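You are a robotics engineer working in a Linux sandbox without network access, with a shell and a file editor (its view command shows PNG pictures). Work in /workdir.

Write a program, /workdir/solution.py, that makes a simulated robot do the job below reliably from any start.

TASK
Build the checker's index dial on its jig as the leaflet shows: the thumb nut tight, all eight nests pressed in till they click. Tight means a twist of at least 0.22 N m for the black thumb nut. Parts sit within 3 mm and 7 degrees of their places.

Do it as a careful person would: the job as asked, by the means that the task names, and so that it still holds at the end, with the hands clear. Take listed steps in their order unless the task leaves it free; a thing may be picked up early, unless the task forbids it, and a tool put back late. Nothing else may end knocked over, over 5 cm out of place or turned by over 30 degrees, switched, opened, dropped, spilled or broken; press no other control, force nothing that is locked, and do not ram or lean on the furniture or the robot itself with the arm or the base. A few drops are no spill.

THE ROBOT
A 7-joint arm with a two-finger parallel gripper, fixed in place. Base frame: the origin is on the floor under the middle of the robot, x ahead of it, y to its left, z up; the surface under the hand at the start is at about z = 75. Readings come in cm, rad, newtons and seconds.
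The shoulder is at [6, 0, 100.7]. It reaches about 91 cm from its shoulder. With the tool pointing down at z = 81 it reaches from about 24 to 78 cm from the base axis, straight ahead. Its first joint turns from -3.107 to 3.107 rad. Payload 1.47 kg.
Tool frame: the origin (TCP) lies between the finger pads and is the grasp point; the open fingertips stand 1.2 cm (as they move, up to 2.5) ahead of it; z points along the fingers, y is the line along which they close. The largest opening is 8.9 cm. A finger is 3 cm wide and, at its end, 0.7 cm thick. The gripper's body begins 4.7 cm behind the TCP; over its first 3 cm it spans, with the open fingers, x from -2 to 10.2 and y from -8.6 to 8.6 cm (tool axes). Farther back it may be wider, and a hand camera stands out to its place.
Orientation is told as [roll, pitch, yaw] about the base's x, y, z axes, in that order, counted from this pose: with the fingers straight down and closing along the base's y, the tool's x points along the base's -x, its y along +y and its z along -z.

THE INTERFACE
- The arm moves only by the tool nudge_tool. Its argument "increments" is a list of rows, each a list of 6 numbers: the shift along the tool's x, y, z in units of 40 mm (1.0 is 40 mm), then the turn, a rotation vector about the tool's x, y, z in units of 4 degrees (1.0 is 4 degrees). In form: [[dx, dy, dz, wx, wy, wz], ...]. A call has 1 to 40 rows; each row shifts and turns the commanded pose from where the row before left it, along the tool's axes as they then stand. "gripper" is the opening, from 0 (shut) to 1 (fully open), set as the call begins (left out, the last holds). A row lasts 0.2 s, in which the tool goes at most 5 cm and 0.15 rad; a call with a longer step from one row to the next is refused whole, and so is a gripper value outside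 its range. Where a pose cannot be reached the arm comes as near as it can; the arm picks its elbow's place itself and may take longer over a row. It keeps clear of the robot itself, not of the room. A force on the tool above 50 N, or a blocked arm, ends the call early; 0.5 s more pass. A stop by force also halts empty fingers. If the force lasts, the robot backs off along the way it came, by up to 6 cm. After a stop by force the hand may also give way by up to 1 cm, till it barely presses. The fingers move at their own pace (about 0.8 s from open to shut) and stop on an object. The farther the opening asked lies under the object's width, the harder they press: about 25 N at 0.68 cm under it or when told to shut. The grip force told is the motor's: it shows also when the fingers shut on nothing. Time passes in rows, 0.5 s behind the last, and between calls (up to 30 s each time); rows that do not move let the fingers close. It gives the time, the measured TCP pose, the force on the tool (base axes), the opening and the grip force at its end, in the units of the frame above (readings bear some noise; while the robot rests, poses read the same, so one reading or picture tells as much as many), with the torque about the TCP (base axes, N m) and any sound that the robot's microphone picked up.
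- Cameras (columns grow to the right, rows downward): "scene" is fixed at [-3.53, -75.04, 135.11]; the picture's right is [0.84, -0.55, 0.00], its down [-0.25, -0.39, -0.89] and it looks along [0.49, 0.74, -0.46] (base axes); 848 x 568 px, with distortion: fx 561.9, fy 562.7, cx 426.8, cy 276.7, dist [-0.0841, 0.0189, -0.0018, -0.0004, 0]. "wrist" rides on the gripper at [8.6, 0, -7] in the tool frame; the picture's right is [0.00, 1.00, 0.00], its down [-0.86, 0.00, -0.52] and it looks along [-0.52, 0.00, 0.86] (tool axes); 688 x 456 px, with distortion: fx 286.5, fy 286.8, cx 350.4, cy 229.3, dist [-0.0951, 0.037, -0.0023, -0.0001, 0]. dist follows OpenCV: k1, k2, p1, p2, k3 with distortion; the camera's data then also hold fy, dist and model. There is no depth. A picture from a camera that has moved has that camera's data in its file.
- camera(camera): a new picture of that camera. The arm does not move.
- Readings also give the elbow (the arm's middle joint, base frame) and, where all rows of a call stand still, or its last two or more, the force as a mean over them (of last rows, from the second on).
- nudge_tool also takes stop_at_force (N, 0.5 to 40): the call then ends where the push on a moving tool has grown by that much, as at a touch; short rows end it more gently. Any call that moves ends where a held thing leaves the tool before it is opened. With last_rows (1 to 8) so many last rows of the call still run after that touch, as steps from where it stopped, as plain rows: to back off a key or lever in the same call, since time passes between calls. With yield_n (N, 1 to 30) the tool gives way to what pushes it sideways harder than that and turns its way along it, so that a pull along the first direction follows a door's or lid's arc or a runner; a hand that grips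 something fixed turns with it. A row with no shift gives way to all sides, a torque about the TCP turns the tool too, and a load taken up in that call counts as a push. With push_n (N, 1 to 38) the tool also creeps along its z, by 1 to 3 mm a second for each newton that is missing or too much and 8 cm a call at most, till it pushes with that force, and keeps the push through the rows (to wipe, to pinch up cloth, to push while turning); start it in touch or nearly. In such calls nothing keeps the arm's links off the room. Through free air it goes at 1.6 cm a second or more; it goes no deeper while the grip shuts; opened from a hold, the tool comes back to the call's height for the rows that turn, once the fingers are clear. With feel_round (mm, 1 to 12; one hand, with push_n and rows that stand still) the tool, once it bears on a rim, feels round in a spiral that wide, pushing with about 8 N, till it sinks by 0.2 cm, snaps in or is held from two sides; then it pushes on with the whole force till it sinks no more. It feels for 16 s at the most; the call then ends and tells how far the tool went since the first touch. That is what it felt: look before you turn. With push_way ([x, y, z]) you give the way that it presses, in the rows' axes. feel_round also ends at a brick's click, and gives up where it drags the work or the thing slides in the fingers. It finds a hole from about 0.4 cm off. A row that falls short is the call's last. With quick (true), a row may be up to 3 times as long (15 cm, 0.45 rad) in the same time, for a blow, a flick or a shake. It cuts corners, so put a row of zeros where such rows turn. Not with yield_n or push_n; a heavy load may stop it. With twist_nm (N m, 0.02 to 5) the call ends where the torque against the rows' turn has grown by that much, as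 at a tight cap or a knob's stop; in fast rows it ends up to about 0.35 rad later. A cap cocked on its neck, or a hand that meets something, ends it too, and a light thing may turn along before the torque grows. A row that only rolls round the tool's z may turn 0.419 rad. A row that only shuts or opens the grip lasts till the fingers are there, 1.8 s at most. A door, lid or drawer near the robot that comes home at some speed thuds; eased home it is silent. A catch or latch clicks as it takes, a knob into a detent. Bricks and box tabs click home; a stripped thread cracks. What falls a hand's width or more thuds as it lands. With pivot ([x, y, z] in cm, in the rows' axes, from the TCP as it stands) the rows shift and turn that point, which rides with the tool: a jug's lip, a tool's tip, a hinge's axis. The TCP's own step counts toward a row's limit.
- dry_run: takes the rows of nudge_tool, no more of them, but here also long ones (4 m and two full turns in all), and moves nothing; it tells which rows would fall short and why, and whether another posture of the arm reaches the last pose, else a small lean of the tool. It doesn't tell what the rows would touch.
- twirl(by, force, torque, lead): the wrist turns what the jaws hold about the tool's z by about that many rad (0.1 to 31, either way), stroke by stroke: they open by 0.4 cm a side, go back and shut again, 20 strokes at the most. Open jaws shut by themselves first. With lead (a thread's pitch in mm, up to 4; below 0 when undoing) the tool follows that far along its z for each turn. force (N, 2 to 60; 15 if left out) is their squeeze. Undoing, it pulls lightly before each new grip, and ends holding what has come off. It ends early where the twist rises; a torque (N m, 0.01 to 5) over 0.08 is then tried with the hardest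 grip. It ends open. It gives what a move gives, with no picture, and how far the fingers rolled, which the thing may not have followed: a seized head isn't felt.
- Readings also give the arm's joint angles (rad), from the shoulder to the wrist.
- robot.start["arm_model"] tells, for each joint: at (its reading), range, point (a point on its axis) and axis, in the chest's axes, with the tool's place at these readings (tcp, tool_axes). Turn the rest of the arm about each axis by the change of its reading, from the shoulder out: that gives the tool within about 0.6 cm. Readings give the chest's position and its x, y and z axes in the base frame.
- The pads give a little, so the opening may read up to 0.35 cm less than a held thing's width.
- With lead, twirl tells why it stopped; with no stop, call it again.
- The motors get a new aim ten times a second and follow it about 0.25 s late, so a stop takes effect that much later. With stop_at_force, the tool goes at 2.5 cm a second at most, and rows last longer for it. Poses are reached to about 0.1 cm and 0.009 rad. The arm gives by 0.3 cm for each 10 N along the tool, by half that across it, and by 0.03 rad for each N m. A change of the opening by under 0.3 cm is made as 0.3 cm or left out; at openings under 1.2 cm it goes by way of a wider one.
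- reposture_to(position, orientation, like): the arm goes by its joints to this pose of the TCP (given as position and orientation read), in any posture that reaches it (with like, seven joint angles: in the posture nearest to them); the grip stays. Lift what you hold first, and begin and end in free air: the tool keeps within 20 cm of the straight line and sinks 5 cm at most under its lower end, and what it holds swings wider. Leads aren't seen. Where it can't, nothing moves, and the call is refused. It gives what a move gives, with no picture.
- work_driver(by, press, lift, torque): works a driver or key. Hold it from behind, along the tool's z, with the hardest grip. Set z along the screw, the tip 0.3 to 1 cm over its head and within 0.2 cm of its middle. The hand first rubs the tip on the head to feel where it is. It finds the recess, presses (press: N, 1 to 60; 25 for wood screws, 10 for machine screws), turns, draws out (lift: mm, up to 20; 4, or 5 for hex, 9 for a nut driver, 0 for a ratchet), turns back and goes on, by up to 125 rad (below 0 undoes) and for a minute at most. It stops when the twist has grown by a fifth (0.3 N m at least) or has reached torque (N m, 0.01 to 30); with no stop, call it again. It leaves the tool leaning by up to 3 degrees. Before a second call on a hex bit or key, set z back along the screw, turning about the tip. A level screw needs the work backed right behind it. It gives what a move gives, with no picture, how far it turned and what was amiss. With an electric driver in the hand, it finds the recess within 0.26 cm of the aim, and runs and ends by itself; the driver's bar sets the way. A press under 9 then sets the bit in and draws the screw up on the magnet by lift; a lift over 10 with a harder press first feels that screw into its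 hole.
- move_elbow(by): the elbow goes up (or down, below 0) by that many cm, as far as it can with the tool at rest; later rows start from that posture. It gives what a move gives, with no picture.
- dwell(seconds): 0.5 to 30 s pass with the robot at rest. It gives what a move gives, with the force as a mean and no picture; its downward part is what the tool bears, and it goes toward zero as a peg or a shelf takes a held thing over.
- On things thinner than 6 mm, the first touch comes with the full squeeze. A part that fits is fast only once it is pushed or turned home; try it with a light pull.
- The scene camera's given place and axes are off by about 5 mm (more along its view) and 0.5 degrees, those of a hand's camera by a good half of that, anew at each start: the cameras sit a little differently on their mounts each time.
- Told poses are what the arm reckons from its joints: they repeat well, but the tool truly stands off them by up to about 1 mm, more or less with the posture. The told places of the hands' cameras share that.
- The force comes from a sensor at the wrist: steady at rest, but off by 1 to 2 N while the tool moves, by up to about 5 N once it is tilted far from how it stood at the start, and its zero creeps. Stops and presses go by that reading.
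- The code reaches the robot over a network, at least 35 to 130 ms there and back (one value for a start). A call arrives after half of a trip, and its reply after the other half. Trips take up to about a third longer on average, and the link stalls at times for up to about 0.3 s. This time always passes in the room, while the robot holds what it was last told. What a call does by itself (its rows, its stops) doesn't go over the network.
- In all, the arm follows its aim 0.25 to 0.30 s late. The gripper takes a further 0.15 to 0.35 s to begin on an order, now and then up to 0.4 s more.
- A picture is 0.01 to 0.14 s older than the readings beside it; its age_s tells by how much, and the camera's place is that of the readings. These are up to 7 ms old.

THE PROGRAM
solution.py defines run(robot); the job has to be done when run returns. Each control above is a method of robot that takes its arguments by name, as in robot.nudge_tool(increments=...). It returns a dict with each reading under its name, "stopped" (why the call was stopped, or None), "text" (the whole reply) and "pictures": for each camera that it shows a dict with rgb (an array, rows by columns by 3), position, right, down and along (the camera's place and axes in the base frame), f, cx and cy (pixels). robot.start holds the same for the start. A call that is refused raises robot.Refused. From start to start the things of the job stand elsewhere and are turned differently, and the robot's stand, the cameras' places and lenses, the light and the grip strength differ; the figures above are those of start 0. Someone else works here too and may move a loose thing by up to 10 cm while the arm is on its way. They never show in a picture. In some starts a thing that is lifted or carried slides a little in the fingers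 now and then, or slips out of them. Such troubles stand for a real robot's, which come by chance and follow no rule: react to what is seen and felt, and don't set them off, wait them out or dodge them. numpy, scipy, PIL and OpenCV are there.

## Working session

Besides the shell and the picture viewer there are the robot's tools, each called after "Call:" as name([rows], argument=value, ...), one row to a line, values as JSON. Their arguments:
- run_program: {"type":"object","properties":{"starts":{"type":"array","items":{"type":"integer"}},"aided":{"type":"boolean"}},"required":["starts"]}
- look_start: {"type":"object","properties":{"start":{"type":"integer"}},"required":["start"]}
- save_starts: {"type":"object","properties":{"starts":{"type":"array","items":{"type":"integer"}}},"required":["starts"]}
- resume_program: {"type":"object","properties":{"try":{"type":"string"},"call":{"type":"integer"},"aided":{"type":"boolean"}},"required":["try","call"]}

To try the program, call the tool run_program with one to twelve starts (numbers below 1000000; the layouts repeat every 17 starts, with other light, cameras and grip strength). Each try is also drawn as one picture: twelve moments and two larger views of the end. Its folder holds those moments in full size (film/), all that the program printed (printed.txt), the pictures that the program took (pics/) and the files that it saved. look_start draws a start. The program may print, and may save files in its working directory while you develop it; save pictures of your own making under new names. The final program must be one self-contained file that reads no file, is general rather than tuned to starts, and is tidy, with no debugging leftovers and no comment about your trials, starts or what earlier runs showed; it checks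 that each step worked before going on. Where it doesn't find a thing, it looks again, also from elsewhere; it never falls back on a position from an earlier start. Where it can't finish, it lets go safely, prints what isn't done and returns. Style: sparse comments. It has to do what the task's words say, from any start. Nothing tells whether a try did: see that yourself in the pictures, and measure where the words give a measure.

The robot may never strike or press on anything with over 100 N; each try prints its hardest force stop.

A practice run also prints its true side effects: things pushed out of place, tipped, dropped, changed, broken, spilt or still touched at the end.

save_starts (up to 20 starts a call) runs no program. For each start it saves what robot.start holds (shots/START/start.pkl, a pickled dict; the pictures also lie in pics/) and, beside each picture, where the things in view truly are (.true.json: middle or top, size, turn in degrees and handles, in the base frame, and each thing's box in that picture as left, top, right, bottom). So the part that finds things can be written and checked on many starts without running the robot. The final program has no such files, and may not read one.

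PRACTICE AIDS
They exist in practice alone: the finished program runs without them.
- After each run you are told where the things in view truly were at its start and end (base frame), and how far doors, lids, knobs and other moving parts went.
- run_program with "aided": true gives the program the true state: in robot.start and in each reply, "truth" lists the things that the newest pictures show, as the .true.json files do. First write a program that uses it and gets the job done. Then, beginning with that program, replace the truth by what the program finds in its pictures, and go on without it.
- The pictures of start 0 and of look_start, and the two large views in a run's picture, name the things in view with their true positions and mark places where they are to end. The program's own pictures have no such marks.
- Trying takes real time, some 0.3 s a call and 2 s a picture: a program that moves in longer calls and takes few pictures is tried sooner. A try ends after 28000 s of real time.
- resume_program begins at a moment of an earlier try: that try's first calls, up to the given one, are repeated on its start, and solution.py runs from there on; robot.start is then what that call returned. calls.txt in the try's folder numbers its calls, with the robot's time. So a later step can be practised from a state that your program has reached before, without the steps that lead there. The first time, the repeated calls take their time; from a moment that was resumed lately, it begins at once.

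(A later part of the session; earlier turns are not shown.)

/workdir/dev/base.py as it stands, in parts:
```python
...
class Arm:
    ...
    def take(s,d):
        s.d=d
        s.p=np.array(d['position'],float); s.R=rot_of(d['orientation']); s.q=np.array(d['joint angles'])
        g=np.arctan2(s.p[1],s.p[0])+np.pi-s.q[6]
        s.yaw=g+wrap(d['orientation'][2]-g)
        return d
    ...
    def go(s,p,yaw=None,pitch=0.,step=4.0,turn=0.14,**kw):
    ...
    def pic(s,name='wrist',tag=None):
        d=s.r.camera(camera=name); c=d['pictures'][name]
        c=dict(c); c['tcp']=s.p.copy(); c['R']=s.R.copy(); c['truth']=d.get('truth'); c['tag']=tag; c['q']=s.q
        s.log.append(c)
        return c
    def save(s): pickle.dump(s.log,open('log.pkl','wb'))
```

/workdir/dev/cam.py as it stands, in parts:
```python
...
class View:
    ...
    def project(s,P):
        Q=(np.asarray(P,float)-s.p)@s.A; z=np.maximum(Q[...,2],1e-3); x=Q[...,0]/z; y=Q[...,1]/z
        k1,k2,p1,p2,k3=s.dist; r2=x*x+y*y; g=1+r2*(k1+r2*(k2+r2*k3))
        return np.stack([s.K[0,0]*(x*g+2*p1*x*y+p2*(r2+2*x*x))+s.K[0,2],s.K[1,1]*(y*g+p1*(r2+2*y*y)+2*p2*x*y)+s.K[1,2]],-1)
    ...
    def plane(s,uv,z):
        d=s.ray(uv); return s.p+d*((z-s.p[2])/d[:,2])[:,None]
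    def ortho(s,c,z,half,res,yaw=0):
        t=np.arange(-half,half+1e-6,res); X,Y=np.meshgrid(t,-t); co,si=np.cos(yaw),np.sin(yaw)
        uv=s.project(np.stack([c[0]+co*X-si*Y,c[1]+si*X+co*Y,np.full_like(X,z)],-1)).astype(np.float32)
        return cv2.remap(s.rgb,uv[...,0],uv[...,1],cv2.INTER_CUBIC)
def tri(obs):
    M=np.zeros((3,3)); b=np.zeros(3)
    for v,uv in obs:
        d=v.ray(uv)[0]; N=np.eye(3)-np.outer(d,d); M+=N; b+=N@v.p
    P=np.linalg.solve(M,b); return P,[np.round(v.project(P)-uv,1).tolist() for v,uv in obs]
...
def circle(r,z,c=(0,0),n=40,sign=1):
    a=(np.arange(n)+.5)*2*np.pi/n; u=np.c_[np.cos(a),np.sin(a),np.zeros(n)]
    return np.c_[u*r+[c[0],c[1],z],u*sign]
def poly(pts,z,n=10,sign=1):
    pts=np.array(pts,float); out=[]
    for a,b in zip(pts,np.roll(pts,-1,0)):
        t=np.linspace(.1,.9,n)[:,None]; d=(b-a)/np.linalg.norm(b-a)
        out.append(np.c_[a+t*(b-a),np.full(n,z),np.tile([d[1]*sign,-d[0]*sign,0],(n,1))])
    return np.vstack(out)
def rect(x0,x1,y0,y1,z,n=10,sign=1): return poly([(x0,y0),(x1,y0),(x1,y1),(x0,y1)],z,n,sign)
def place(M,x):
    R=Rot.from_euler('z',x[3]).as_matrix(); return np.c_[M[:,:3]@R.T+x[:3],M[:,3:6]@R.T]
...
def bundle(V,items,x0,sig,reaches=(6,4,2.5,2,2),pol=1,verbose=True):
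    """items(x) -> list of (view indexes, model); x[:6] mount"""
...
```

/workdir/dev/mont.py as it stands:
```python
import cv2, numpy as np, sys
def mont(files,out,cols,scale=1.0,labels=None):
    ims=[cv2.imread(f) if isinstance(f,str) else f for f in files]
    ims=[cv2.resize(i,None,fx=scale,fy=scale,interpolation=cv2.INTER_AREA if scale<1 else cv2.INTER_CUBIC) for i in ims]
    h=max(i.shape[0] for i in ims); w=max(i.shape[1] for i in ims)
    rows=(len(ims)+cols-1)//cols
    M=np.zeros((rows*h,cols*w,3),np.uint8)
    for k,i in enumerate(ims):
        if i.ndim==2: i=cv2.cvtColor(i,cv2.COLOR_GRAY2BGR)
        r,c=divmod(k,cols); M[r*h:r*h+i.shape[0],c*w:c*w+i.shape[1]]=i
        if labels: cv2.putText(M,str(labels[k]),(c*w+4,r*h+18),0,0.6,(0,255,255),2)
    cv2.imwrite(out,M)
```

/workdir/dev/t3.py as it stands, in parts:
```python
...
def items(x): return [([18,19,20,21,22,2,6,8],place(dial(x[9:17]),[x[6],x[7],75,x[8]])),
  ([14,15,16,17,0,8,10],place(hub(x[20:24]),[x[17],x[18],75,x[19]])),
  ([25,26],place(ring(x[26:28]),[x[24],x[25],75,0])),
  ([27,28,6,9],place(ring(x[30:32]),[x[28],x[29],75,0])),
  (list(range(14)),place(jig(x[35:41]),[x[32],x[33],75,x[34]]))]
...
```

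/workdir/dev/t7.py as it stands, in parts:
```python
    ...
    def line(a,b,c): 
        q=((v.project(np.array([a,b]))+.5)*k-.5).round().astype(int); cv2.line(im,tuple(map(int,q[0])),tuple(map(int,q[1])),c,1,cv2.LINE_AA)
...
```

View /workdir/dev/m1.png

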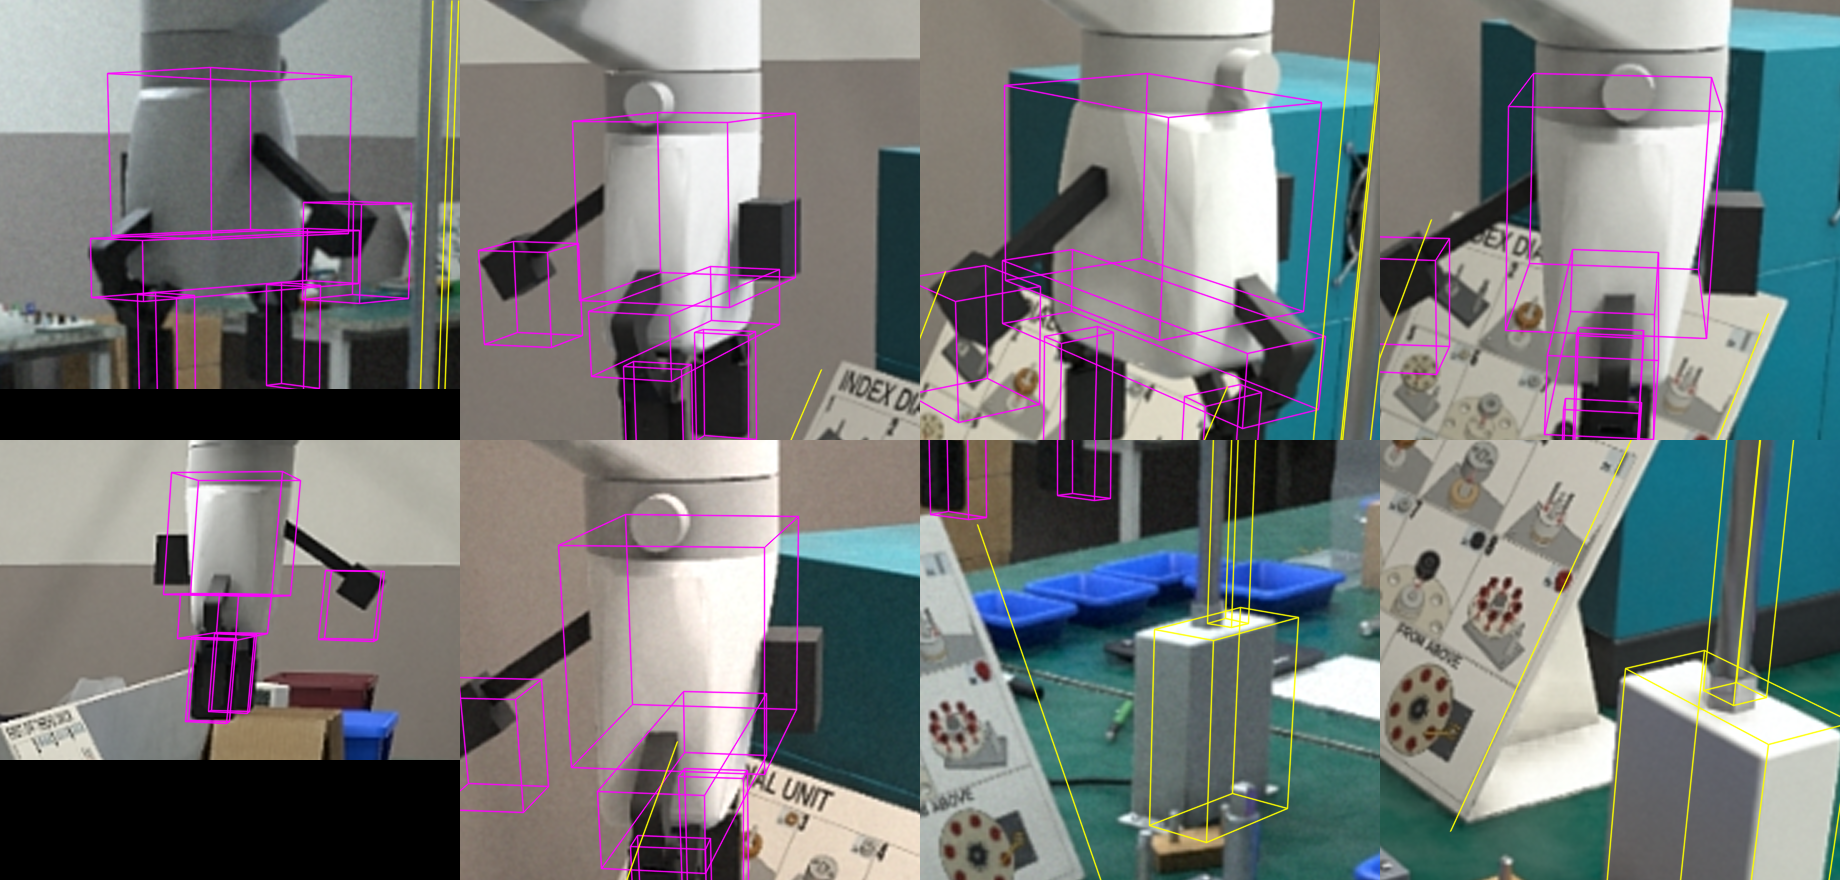

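```bash
cd /workdir
cat dev/base.py > solution.py; cat >> solution.py <<'E'
def run(robot):
    a=Arm(robot)
    def show(t): print(t,a.d['t'],a.p,a.d['orientation'],a.q,a.d['stopped'],a.d['ft_force'],a.d['finger_gap'],a.d['gripper_force'])
    def look(c,h,yaw,off=4,tag=None,pitch=0):
        yaw=np.radians(yaw)
        p=np.r_[np.array(c)+off*np.array([np.cos(yaw),np.sin(yaw)]),h]
        a.go(p,yaw,pitch); show(p); a.pic(tag=tag)
    def grip(g): a.take(robot.nudge_tool(increments=[[0]*6],gripper=g/8.9)); show('grip')
    a.go([36,-25,100],np.radians(0))
    look([45,-11],92,30,2,'jig'); look([45,-11],92,120,2,'jig'); look([45,-11],92,270,2,'jig')
    a.go([42,-45,92],np.radians(270))
    look([52.7,-51.5],84,280,1,'gate'); look([52.7,-51.5],81,280,1,'gate'); look([52.7,-51.5],82,0,1,'gate'); look([50,-51.5],82,0,-7,'gate')
    a.go([40,-42,90],0)
    look([37,-40],80.5,0,-5,'nest')
    a.go([38,-30,95],0)
    look([56,-24],88,10,0,'dowel'); look([56,-24],84,10,0,'dowel')
    a.go([45,-30,105],0); a.pic(tag='box'); a.go([45,-45,105],0); a.pic(tag='box'); a.go([45,-15,108],np.radians(10)); a.pic(tag='box'); a.go([45,10,108],np.radians(30)); a.pic(tag='box')
    a.go([40,-11,95],np.radians(20))
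    a.go([44.8,-11.05,86],np.radians(20))
    a.go([44.8,-11.05,78.5],stop_at_force=3,step=.5); show('palm'); print(a.d['text']); a.pic(tag='palm')
    a.go([44.8,-11.05,90]); a.go([30,-16,90]); a.go([30,-16,80])
    for g in (8.9,7,5.4,2.6,.8):
        grip(g); a.pic(tag='fingers')
        a.go([30,-16,75.5],stop_at_force=2,step=.2); show(g); a.go([30,-16,79])
    a.go([30,-16,90])
    a.save()
E
```

```text
(no output)
```

Call:
run_program(starts=[16])

```text
start 16: the program ran to its end; ended at 80 s after 60 calls; force stops 1, the hardest at 54 N; side effects: none; picture: runs/007_start16/film.png
truly, at the start (base frame, cm): bronze thrust ring middle [32.7, -6.9, 75.5], turned -46.0 degrees; dial hub middle [43.4, -1.6, 76.2], turned -156.0 degrees; index dial middle [37.3, 12.0, 76.1], turned -90.0 degrees; steel clamp ring middle [50.7, 8.8, 75.5], turned -26.0 degrees; steel dowel middle [59.6, -22.7, 77.4], turned -88.0 degrees; steel dowel middle [59.8, -27.1, 77.4], turned -88.0 degrees; yellow reject gate middle [52.7, -51.5, 76.0], turned -11.0 degrees; red nest middle [35.8, -31.4, 76.3], turned -99.0 degrees; red nest middle [34.9, -36.5, 76.3], turned -99.0 degrees; red nest middle [34.1, -41.7, 76.3], turned -99.0 degrees; red nest middle [33.3, -46.8, 76.3], turned -99.0 degrees; red nest middle [41.1, -32.3, 76.3], turned -99.0 degrees; red nest middle [40.3, -37.4, 76.3], turned -99.0 degrees; red nest middle [39.4, -42.5, 76.3], turned -99.0 degrees; red nest middle [38.6, -47.7, 76.3], turned -99.0 degrees; black thumb nut middle [31.9, 29.1, 76.1], turned -84.0 degrees
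truly, at the end (base frame, cm): bronze thrust ring middle [32.7, -6.9, 75.5], turned -46.0 degrees; dial hub middle [43.4, -1.6, 76.2], turned -156.0 degrees; index dial middle [37.3, 12.0, 76.1], turned -90.0 degrees; steel clamp ring middle [50.7, 8.8, 75.5], turned -26.0 degrees; steel dowel middle [59.6, -22.7, 77.4], turned -88.0 degrees; steel dowel middle [59.8, -27.1, 77.4], turned -88.0 degrees; yellow reject gate middle [52.7, -51.5, 76.0], turned -11.0 degrees; red nest middle [35.8, -31.4, 76.3], turned -99.0 degrees; red nest middle [34.9, -36.5, 76.3], turned -99.0 degrees; red nest middle [34.1, -41.7, 76.3], turned -99.0 degrees; red nest middle [33.3, -46.8, 76.3], turned -99.0 degrees; red nest middle [41.1, -32.3, 76.3], turned -99.0 degrees; red nest middle [40.3, -37.4, 76.3], turned -99.0 degrees; red nest middle [39.4, -42.5, 76.3], turned -99.0 degrees; red nest middle [38.6, -47.7, 76.3], turned -99.0 degrees; black thumb nut middle [31.9, 29.1, 76.1], turned -84.0 degrees
9, 1.131, -1.555, 2.374, 1.267, 1.248, 1.67]
elbow: [20.7, 22.7, 113.09]
joints allow a turn about the tool's z of: [1.396, -5.411]
chest position: [-0.02, 0.0, 100.69]
chest axes: [[1.0, 0.0, 0.0], [0.0, 1.0, 0.0], [0.0, 0.0, 1.0]]
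stops so far: 1, the hardest at 54 N
stopped in row 16: the force on the tool changed by as much as was asked; the commanded pose now lies on the row's line, as far along as the tool got
grip 54.3 [ 29.94 -16.07  80.03] [-0.001, 0.007, 0.344] [ 1.306  1.047 -1.754  2.772  1.197  1.145  1.367] None [-0.2, 0.2, 0.3] 8.87 0.1
8.9 59.1 [ 29.98 -16.08  76.25] [0.0, 0.005, 0.344] [ 1.222  1.011 -1.576  2.77   1.335  1.052  1.312] stopped in row 21: the force on the tool changed by as much as was asked; the commanded pose now lies on the row's line, as far along as the tool got [0.1, 0.3, 0.5] 8.87 0.1
grip 61.0 [ 29.94 -15.96  79.  ] [-0.003, -0.007, 0.344] [ 1.295  1.023 -1.716  2.784  1.241  1.108  1.347] None [0.0, 0.1, -0.2] 7.0 0.1
7 64.2 [ 29.97 -15.95  76.89] [0.004, -0.002, 0.344] [ 1.239  1.    -1.611  2.775  1.309  1.059  1.321] stopped in row 13: the force on the tool changed by as much as was asked; the commanded pose now lies on the row's line, as far along as the tool got [-0.1, 0.8, 0.5] 7.0 0.1
grip 66.3 [ 30.04 -16.01  79.05] [-0.004, 0.006, 0.344] [ 1.295  1.023 -1.71   2.775  1.227  1.105  1.36 ] None [0.0, 0.3, -0.3] 5.4 0.1
5.4 69.1 [ 30.05 -16.09  77.25] [0.0, -0.002, 0.343] [ 1.244  0.997 -1.627  2.773  1.295  1.061  1.323] stopped in row 11: the force on the tool changed by as much as was asked; the commanded pose now lies on the row's line, as far along as the tool got [0.1, 0.3, 0.6] 5.4 0.1
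grip 71.0 [ 29.97 -15.95  79.  ] [0.0, -0.002, 0.346] [ 1.293  1.012 -1.712  2.779  1.229  1.101  1.353] None [-0.3, 0.2, -0.1] 2.59 0.1
2.6 73.6 [ 30.04 -15.96  77.53] [0.0, -0.002, 0.346] [ 1.258  0.995 -1.642  2.777  1.283  1.063  1.332] stopped in row 10: the force on the tool changed by as much as was asked; the commanded pose now lies on the row's line, as far along as the tool got [0.1, 0.3, 0.7] 2.59 0.0
grip 75.5 [ 29.97 -15.95  79.03] [-0.005, 0.006, 0.346] [ 1.302  1.014 -1.712  2.78   1.225  1.096  1.361] None [-0.1, 0.0, 0.1] 0.79 0.0
0.8 78.0 [ 29.96 -16.    77.52] [0.0, -0.002, 0.346] [ 1.258  0.991 -1.642  2.779  1.283  1.059  1.33 ] stopped in row 9: the force on the tool changed by as much as was asked; the commanded pose now lies on the row's line, as far along as the tool got [0.2, 0.0, 0.3] 0.79 0.0
```

```bash
cd /workdir; head -19 runs/007_start16/printed.txt | cut -c1-260; python -c "
import sys; sys.path.insert(0,'dev')
from mont import *
import pickle
L=pickle.load(open('runs/007_start16/log.pkl','rb'))
print([(i,c['tag']) for i,c in enumerate(L)])
idx=[4,5,6,7,8,9,10,12,14]
mont([L[i]['rgb'][...,::-1].copy()[:456,:688] for i in idx],'dev/m2.png',3,0.9,idx)
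"
```

```text
[ 46.73205081 -10.          92.        ] 3.2 [46.69 -9.92 92.  ] [0.0, 0.004, 0.52] [-0.155 -0.11  -0.082  2.304 -0.014  0.948  2.393] None [0.1, -0.1, 0.1] 8.87 0.0
[44.         -9.26794919 92.        ] 6.2 [43.97 -9.36 92.04] [0.0, -0.004, 2.098] [-0.049 -0.206 -0.187  2.398 -0.044  0.949  0.836] None [0.0, -0.1, 0.4] 8.87 0.1
[ 45. -13.  92.] 10.7 [ 45.04 -12.96  92.03] [0.0, 0.0, -1.565] [ 0.133 -0.15  -0.442  2.332 -0.079  0.948 -1.834] None [0.2, -0.4, 0.1] 8.87 0.1
[ 52.87364818 -52.48480775  84.        ] 15.3 [ 52.83 -52.52  84.09] [-0.004, -0.007, -1.403] [-0.628  1.065 -0.487  0.846  0.431  1.304 -2.735] None [0.1, -0.1, 0.0] 8.87 0.0
[ 52.87364818 -52.48480775  81.        ] 16.2 [ 52.79 -52.44  80.93] [0.0, 0.002, -1.396] [-0.63   1.094 -0.466  0.883  0.436  1.244 -2.752] None [-0.1, 0.0, -0.7] 8.87 0.0
[ 53.7 -51.5  82. ] 18.3 [ 51.93 -52.69  80.9 ] [0.058, 0.011, -2.1] [-0.55   1.038 -0.583  1.052  0.578  1.147 -2.149] stopped in row 8: the force on the tool passed its limit at 54 N (the readings are from after the stop); the commanded pose is now the measu
[ 43.  -51.5  82. ] 25.9 [ 42.96 -51.38  81.94] [0.007, 0.014, -0.013] [-0.229  1.133 -1.19   1.372  1.037  1.332  1.709] None [0.2, 0.2, 0.1] 8.87 0.1
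[ 32.  -40.   80.5] 28.7 [ 32.   -39.96  80.54] [0.002, 0.002, -0.002] [ 0.227  0.934 -1.37   2.119  1.075  1.11   1.436] None [0.0, 0.1, -0.4] 8.87 0.0
[ 56. -24.  88.] 32.1 [ 56.12 -23.88  88.  ] [0.002, 0.0, 0.17] [ 0.578  0.99  -1.419  1.742  1.011  1.353  1.918] None [0.0, 0.2, -0.2] 8.87 0.0
[ 56. -24.  84.] 33.2 [ 55.96 -24.09  84.07] [0.002, -0.003, 0.178] [ 0.564  1.04  -1.367  1.778  1.077  1.293  1.874] None [0.0, 0.3, -0.2] 8.87 0.0
palm 49.8 [ 44.86 -11.05  79.81] [-0.002, -0.002, 0.342] [ 1.19   1.131 -1.555  2.374  1.267  1.248  1.67 ] stopped in row 16: the force on the tool changed by as much as was asked; the commanded pose now lies on the row's line, as far along as the tool got [-
t: 49.8
position: [44.86, -11.05, 79.81]
orientation: [-0.002, -0.002, 0.342]
ft_force: [-0.5, -0.1, 0.0]
wrist_torque: [0.0, -0.03, 0.01]
finger_gap: 8.87
gripper_force: 0.1
joint angles: [1.19, 1.131, -1.555, 2.374, 1.267, 1.248, 1.67]
[(0, 'jig'), (1, 'jig'), (2, 'jig'), (3, 'gate'), (4, 'gate'), (5, 'gate'), (6, 'gate'), (7, 'nest'), (8, 'dowel'), (9, 'dowel'), (10, 'box'), (11, 'box'), (12, 'box'), (13, 'box'), (14, 'palm'), (15, 'fingers'), (16, 'fingers'), (17, 'fingers'), (18, 'fingers'), (19, 'fingers')]
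```

View /workdir/dev/m2.png

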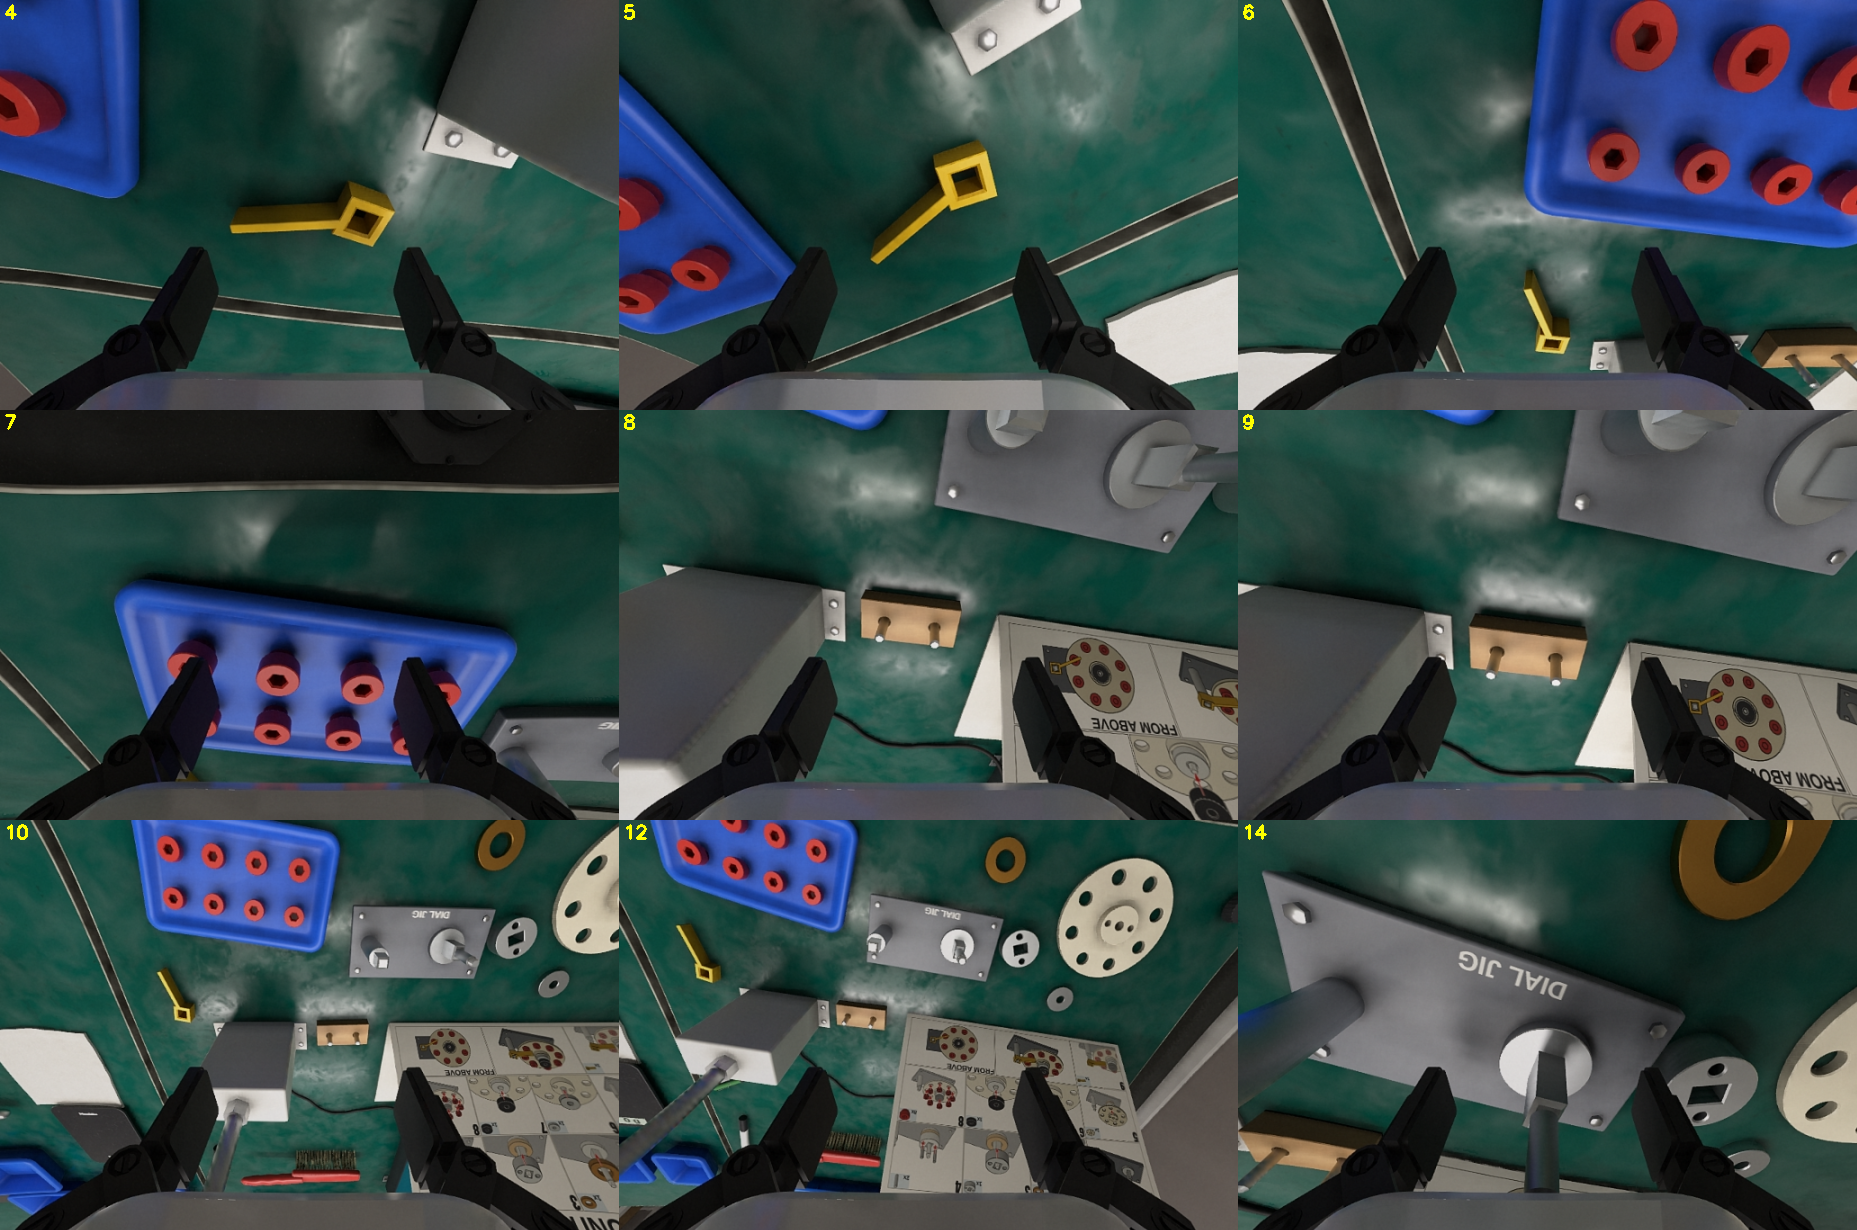

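```bash
cd /workdir; cat > dev/t8.py <<'E'
import sys; sys.path.insert(0,'dev')
from cam import *; from mont import *
np.set_printoptions(precision=3,suppress=True,linewidth=150)
L=pickle.load(open('runs/007_start16/log.pkl','rb'))
V=[View(c) for c in L]
JIG=np.vstack([rect(-5.93,13.45,-4.95,4.95,1.18,20),circle(2.46,2.0)])
x=bundle(V,lambda x:[([0,1,2,10,12],place(JIG,[x[6],x[7],75,x[8]]))],np.r_[np.zeros(6),44.8,-11,-np.pi/2],np.r_[[.3]*3,[.005]*3,1,1,.1],(10,7,4,3,2,2)); print(x); m=x[:6]; j=x[6:]
def toj(P): return Rot.from_euler('z',-j[2]).apply(P-[j[0],j[1],75])
def T(**k):
    o={10:(0,820),12:(619,820),8:(619,410),9:(1238,410)}
    P,e=tri([(V[int(i[1:])],(np.array(u)-o[int(i[1:])]+.5)/.9-.5) for i,u in k.items()]); return toj(P),e
print('boxtop',T(a10=(291,1093),a12=(777,1060)),T(a10=(288,1119),a12=(776,1084)),T(a12=(677,1043),a10=(202,1091)))
print('foot',toj(V[9].plane((np.array([(1425,613),(1452,616),(1644-15,643),(1590,765)])-(1238,410))/.9,75.1)))
print('dowel',T(a8=(879,639),a9=(1491,677)),T(a8=(935,645),a9=(1556,683)))
def gate(d):
    a,b,x0,y0,ang,l,w=d; u=np.array([np.cos(ang),np.sin(ang)]); n=np.array([-u[1],u[0]]); o=np.array([x0,y0])
    B=poly([o+u*.6-n*w,o+u*l-n*w,o+u*l+n*w,o+u*.6+n*w],2.,12)[:36]
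    S=rect(-a,a,-a,a,2,6); S=S[~((S[:,0]<-a+.01)&(np.abs(S[:,1]-y0)<.6))]
    return np.vstack([S,rect(-b,b,-b,b,2,5,-1),B])
ims=[cv2.cvtColor(V[i].ortho((52.7,-51.5),77,5,.022,np.radians(-11)),cv2.COLOR_RGB2BGR) for i in (3,4,5)]
ims+=[cv2.cvtColor(V[i].ortho((59.7,-24.9),z,5,.022,np.radians(-88)),cv2.COLOR_RGB2BGR) for i,z in ((8,77),(9,77),(10,77))]
def side(v,c,z0=75,z1=80,half=2.5,res=.011):
    d=np.array(c)-v.p[:2]; d/=np.linalg.norm(d); u=np.array([d[1],-d[0]])
    X,Z=np.meshgrid(np.arange(-half,half,res),np.arange(z1,z0,-res))
    uv=v.project(np.stack([c[0]+u[0]*X,c[1]+u[1]*X,Z],-1)).astype(np.float32)
    return cv2.remap(v.rgb,uv[...,0],uv[...,1],cv2.INTER_CUBIC)[...,::-1].copy()
ims+=[side(V[9],(59.6,-22.7)),side(V[7],(41.1,-32.3))]
for im in ims[:6]:
    for t in range(-4,5): q=int((t+5)/.022); cv2.line(im,(q,0),(q,455),(255,0,255),1) if t%2==0 else 0; cv2.line(im,(0,q),(455,q),(255,0,255),1) if t%2==0 else 0
mont(ims,'dev/m1.png',4)
E
python dev/t8.py
```

```text
[(112, 0.27), (96, 0.22), (114, 0.16), (115, 0.12), (118, 0.16)]
[  0.572   0.02   -0.917  -0.005  -0.002   0.002  44.789 -10.959  -1.574]
boxtop (array([21.506, 14.744, 15.365]), [[-0.3, 1.6], [0.6, -1.4]]) (array([22.054, 18.806, 15.906]), [[-0.1, 0.4], [0.2, -0.4]]) (array([30.882, 11.693, 18.241]), [[1.2, -2.0], [-0.6, 2.2]])
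foot [[22.091 13.752  0.1  ]
 [19.989 13.644  0.1  ]
 [ 5.701 13.714  0.1  ]
 [ 3.911 32.851  0.1  ]]
dowel (array([16.024, 14.802,  4.713]), [[0.6, 0.1], [-0.7, -0.1]]) (array([11.644, 14.85 ,  4.431]), [[-0.1, 0.0], [0.1, -0.0]])
```

View /workdir/dev/m1.png

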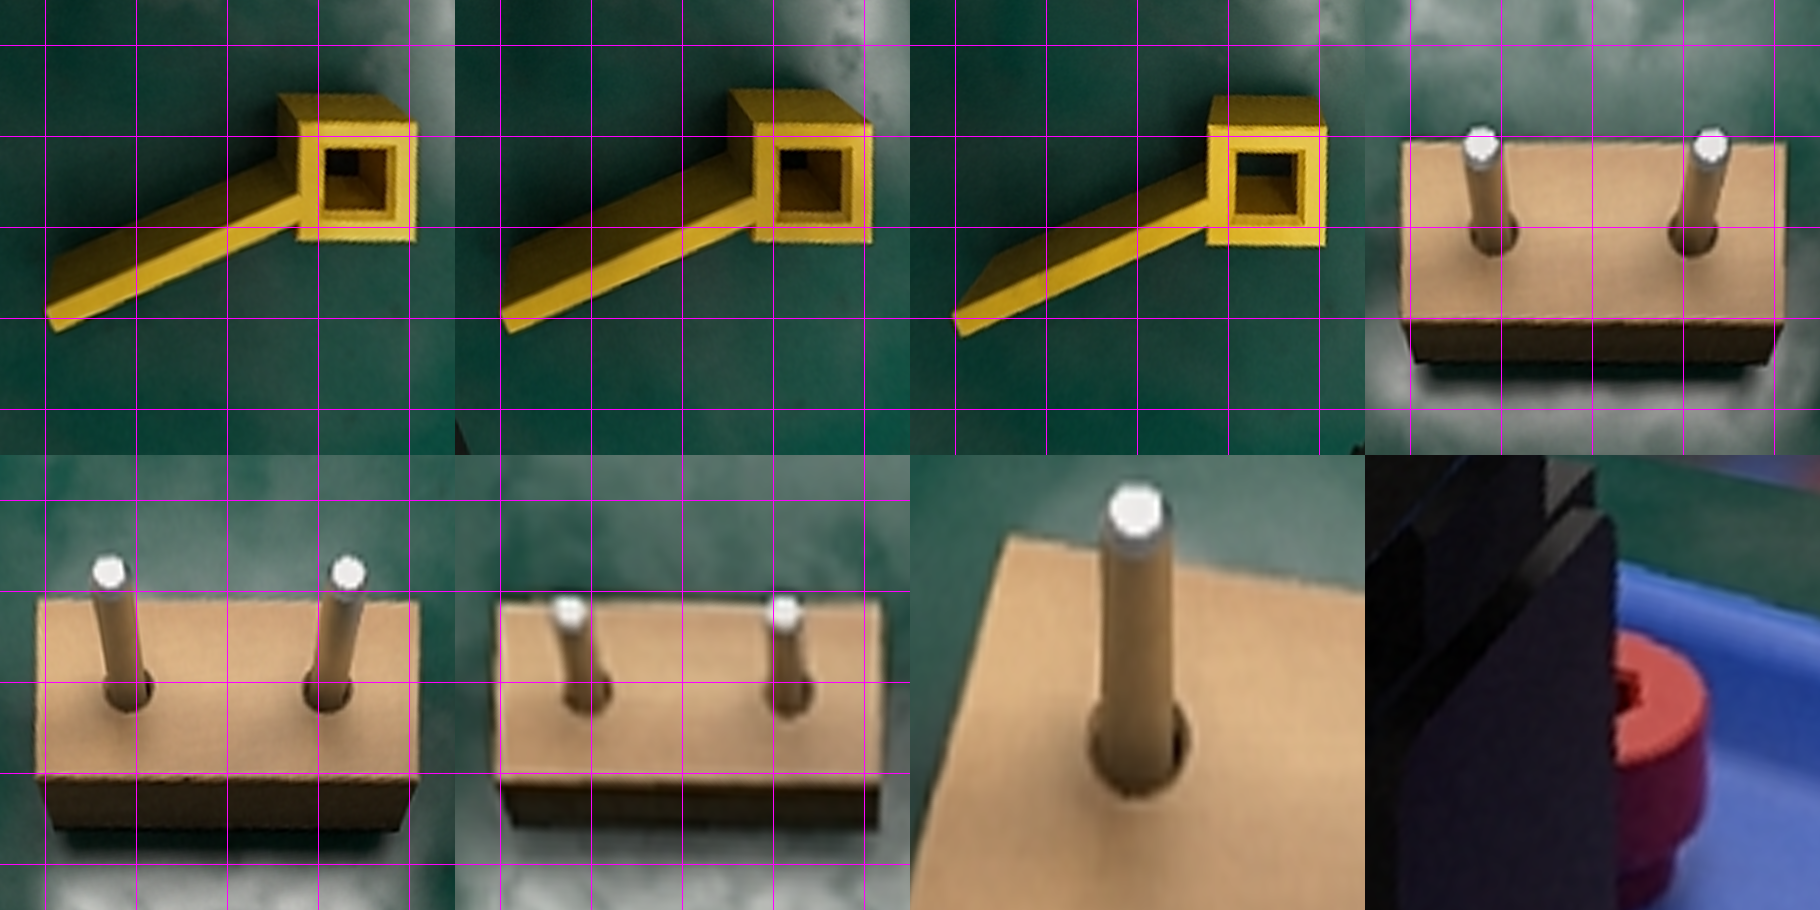

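```bash
cd /workdir
cat > dev/t9.py <<'E'
import sys; sys.path.insert(0,'dev')
from cam import *
np.set_printoptions(precision=3,suppress=True,linewidth=150)
for f in ('004_start3','007_start16'):
    L=[c for c in pickle.load(open(f'runs/{f}/log.pkl','rb')) if c['rgb'].shape[0]==456]
    A=np.vstack([np.c_[View(c).A,np.eye(3)] for c in L]); b=np.concatenate([c['position']-c['tcp'] for c in L])
    x=np.linalg.lstsq(np.vstack([A,[0,0,0,0,0,1]]),np.r_[b,0],rcond=None)[0]; print(x,(A@x-b).reshape(-1,3).std(0))
    print(np.array([Rot.from_matrix(c['R'].T@View(c).A).as_rotvec() for c in L]).std(0), np.array([(c['R'].T@View(c).A) for c in L]).mean(0))
E
python dev/t9.py
```

```text
[ -0.009  -3.692 -10.585  -0.027  -0.042  -0.   ] [0.023 0.021 0.018]
[0.001 0.001 0.001] [[-0.001 -0.856 -0.517]
 [ 1.    -0.001 -0.001]
 [ 0.    -0.517  0.856]]
[  0.002  -3.698 -10.407  -0.044   0.021   0.002] [0.021 0.022 0.022]
[0.001 0.002 0.001] [[ 0.001 -0.856 -0.517]
 [ 1.     0.     0.001]
 [-0.001 -0.517  0.856]]
```

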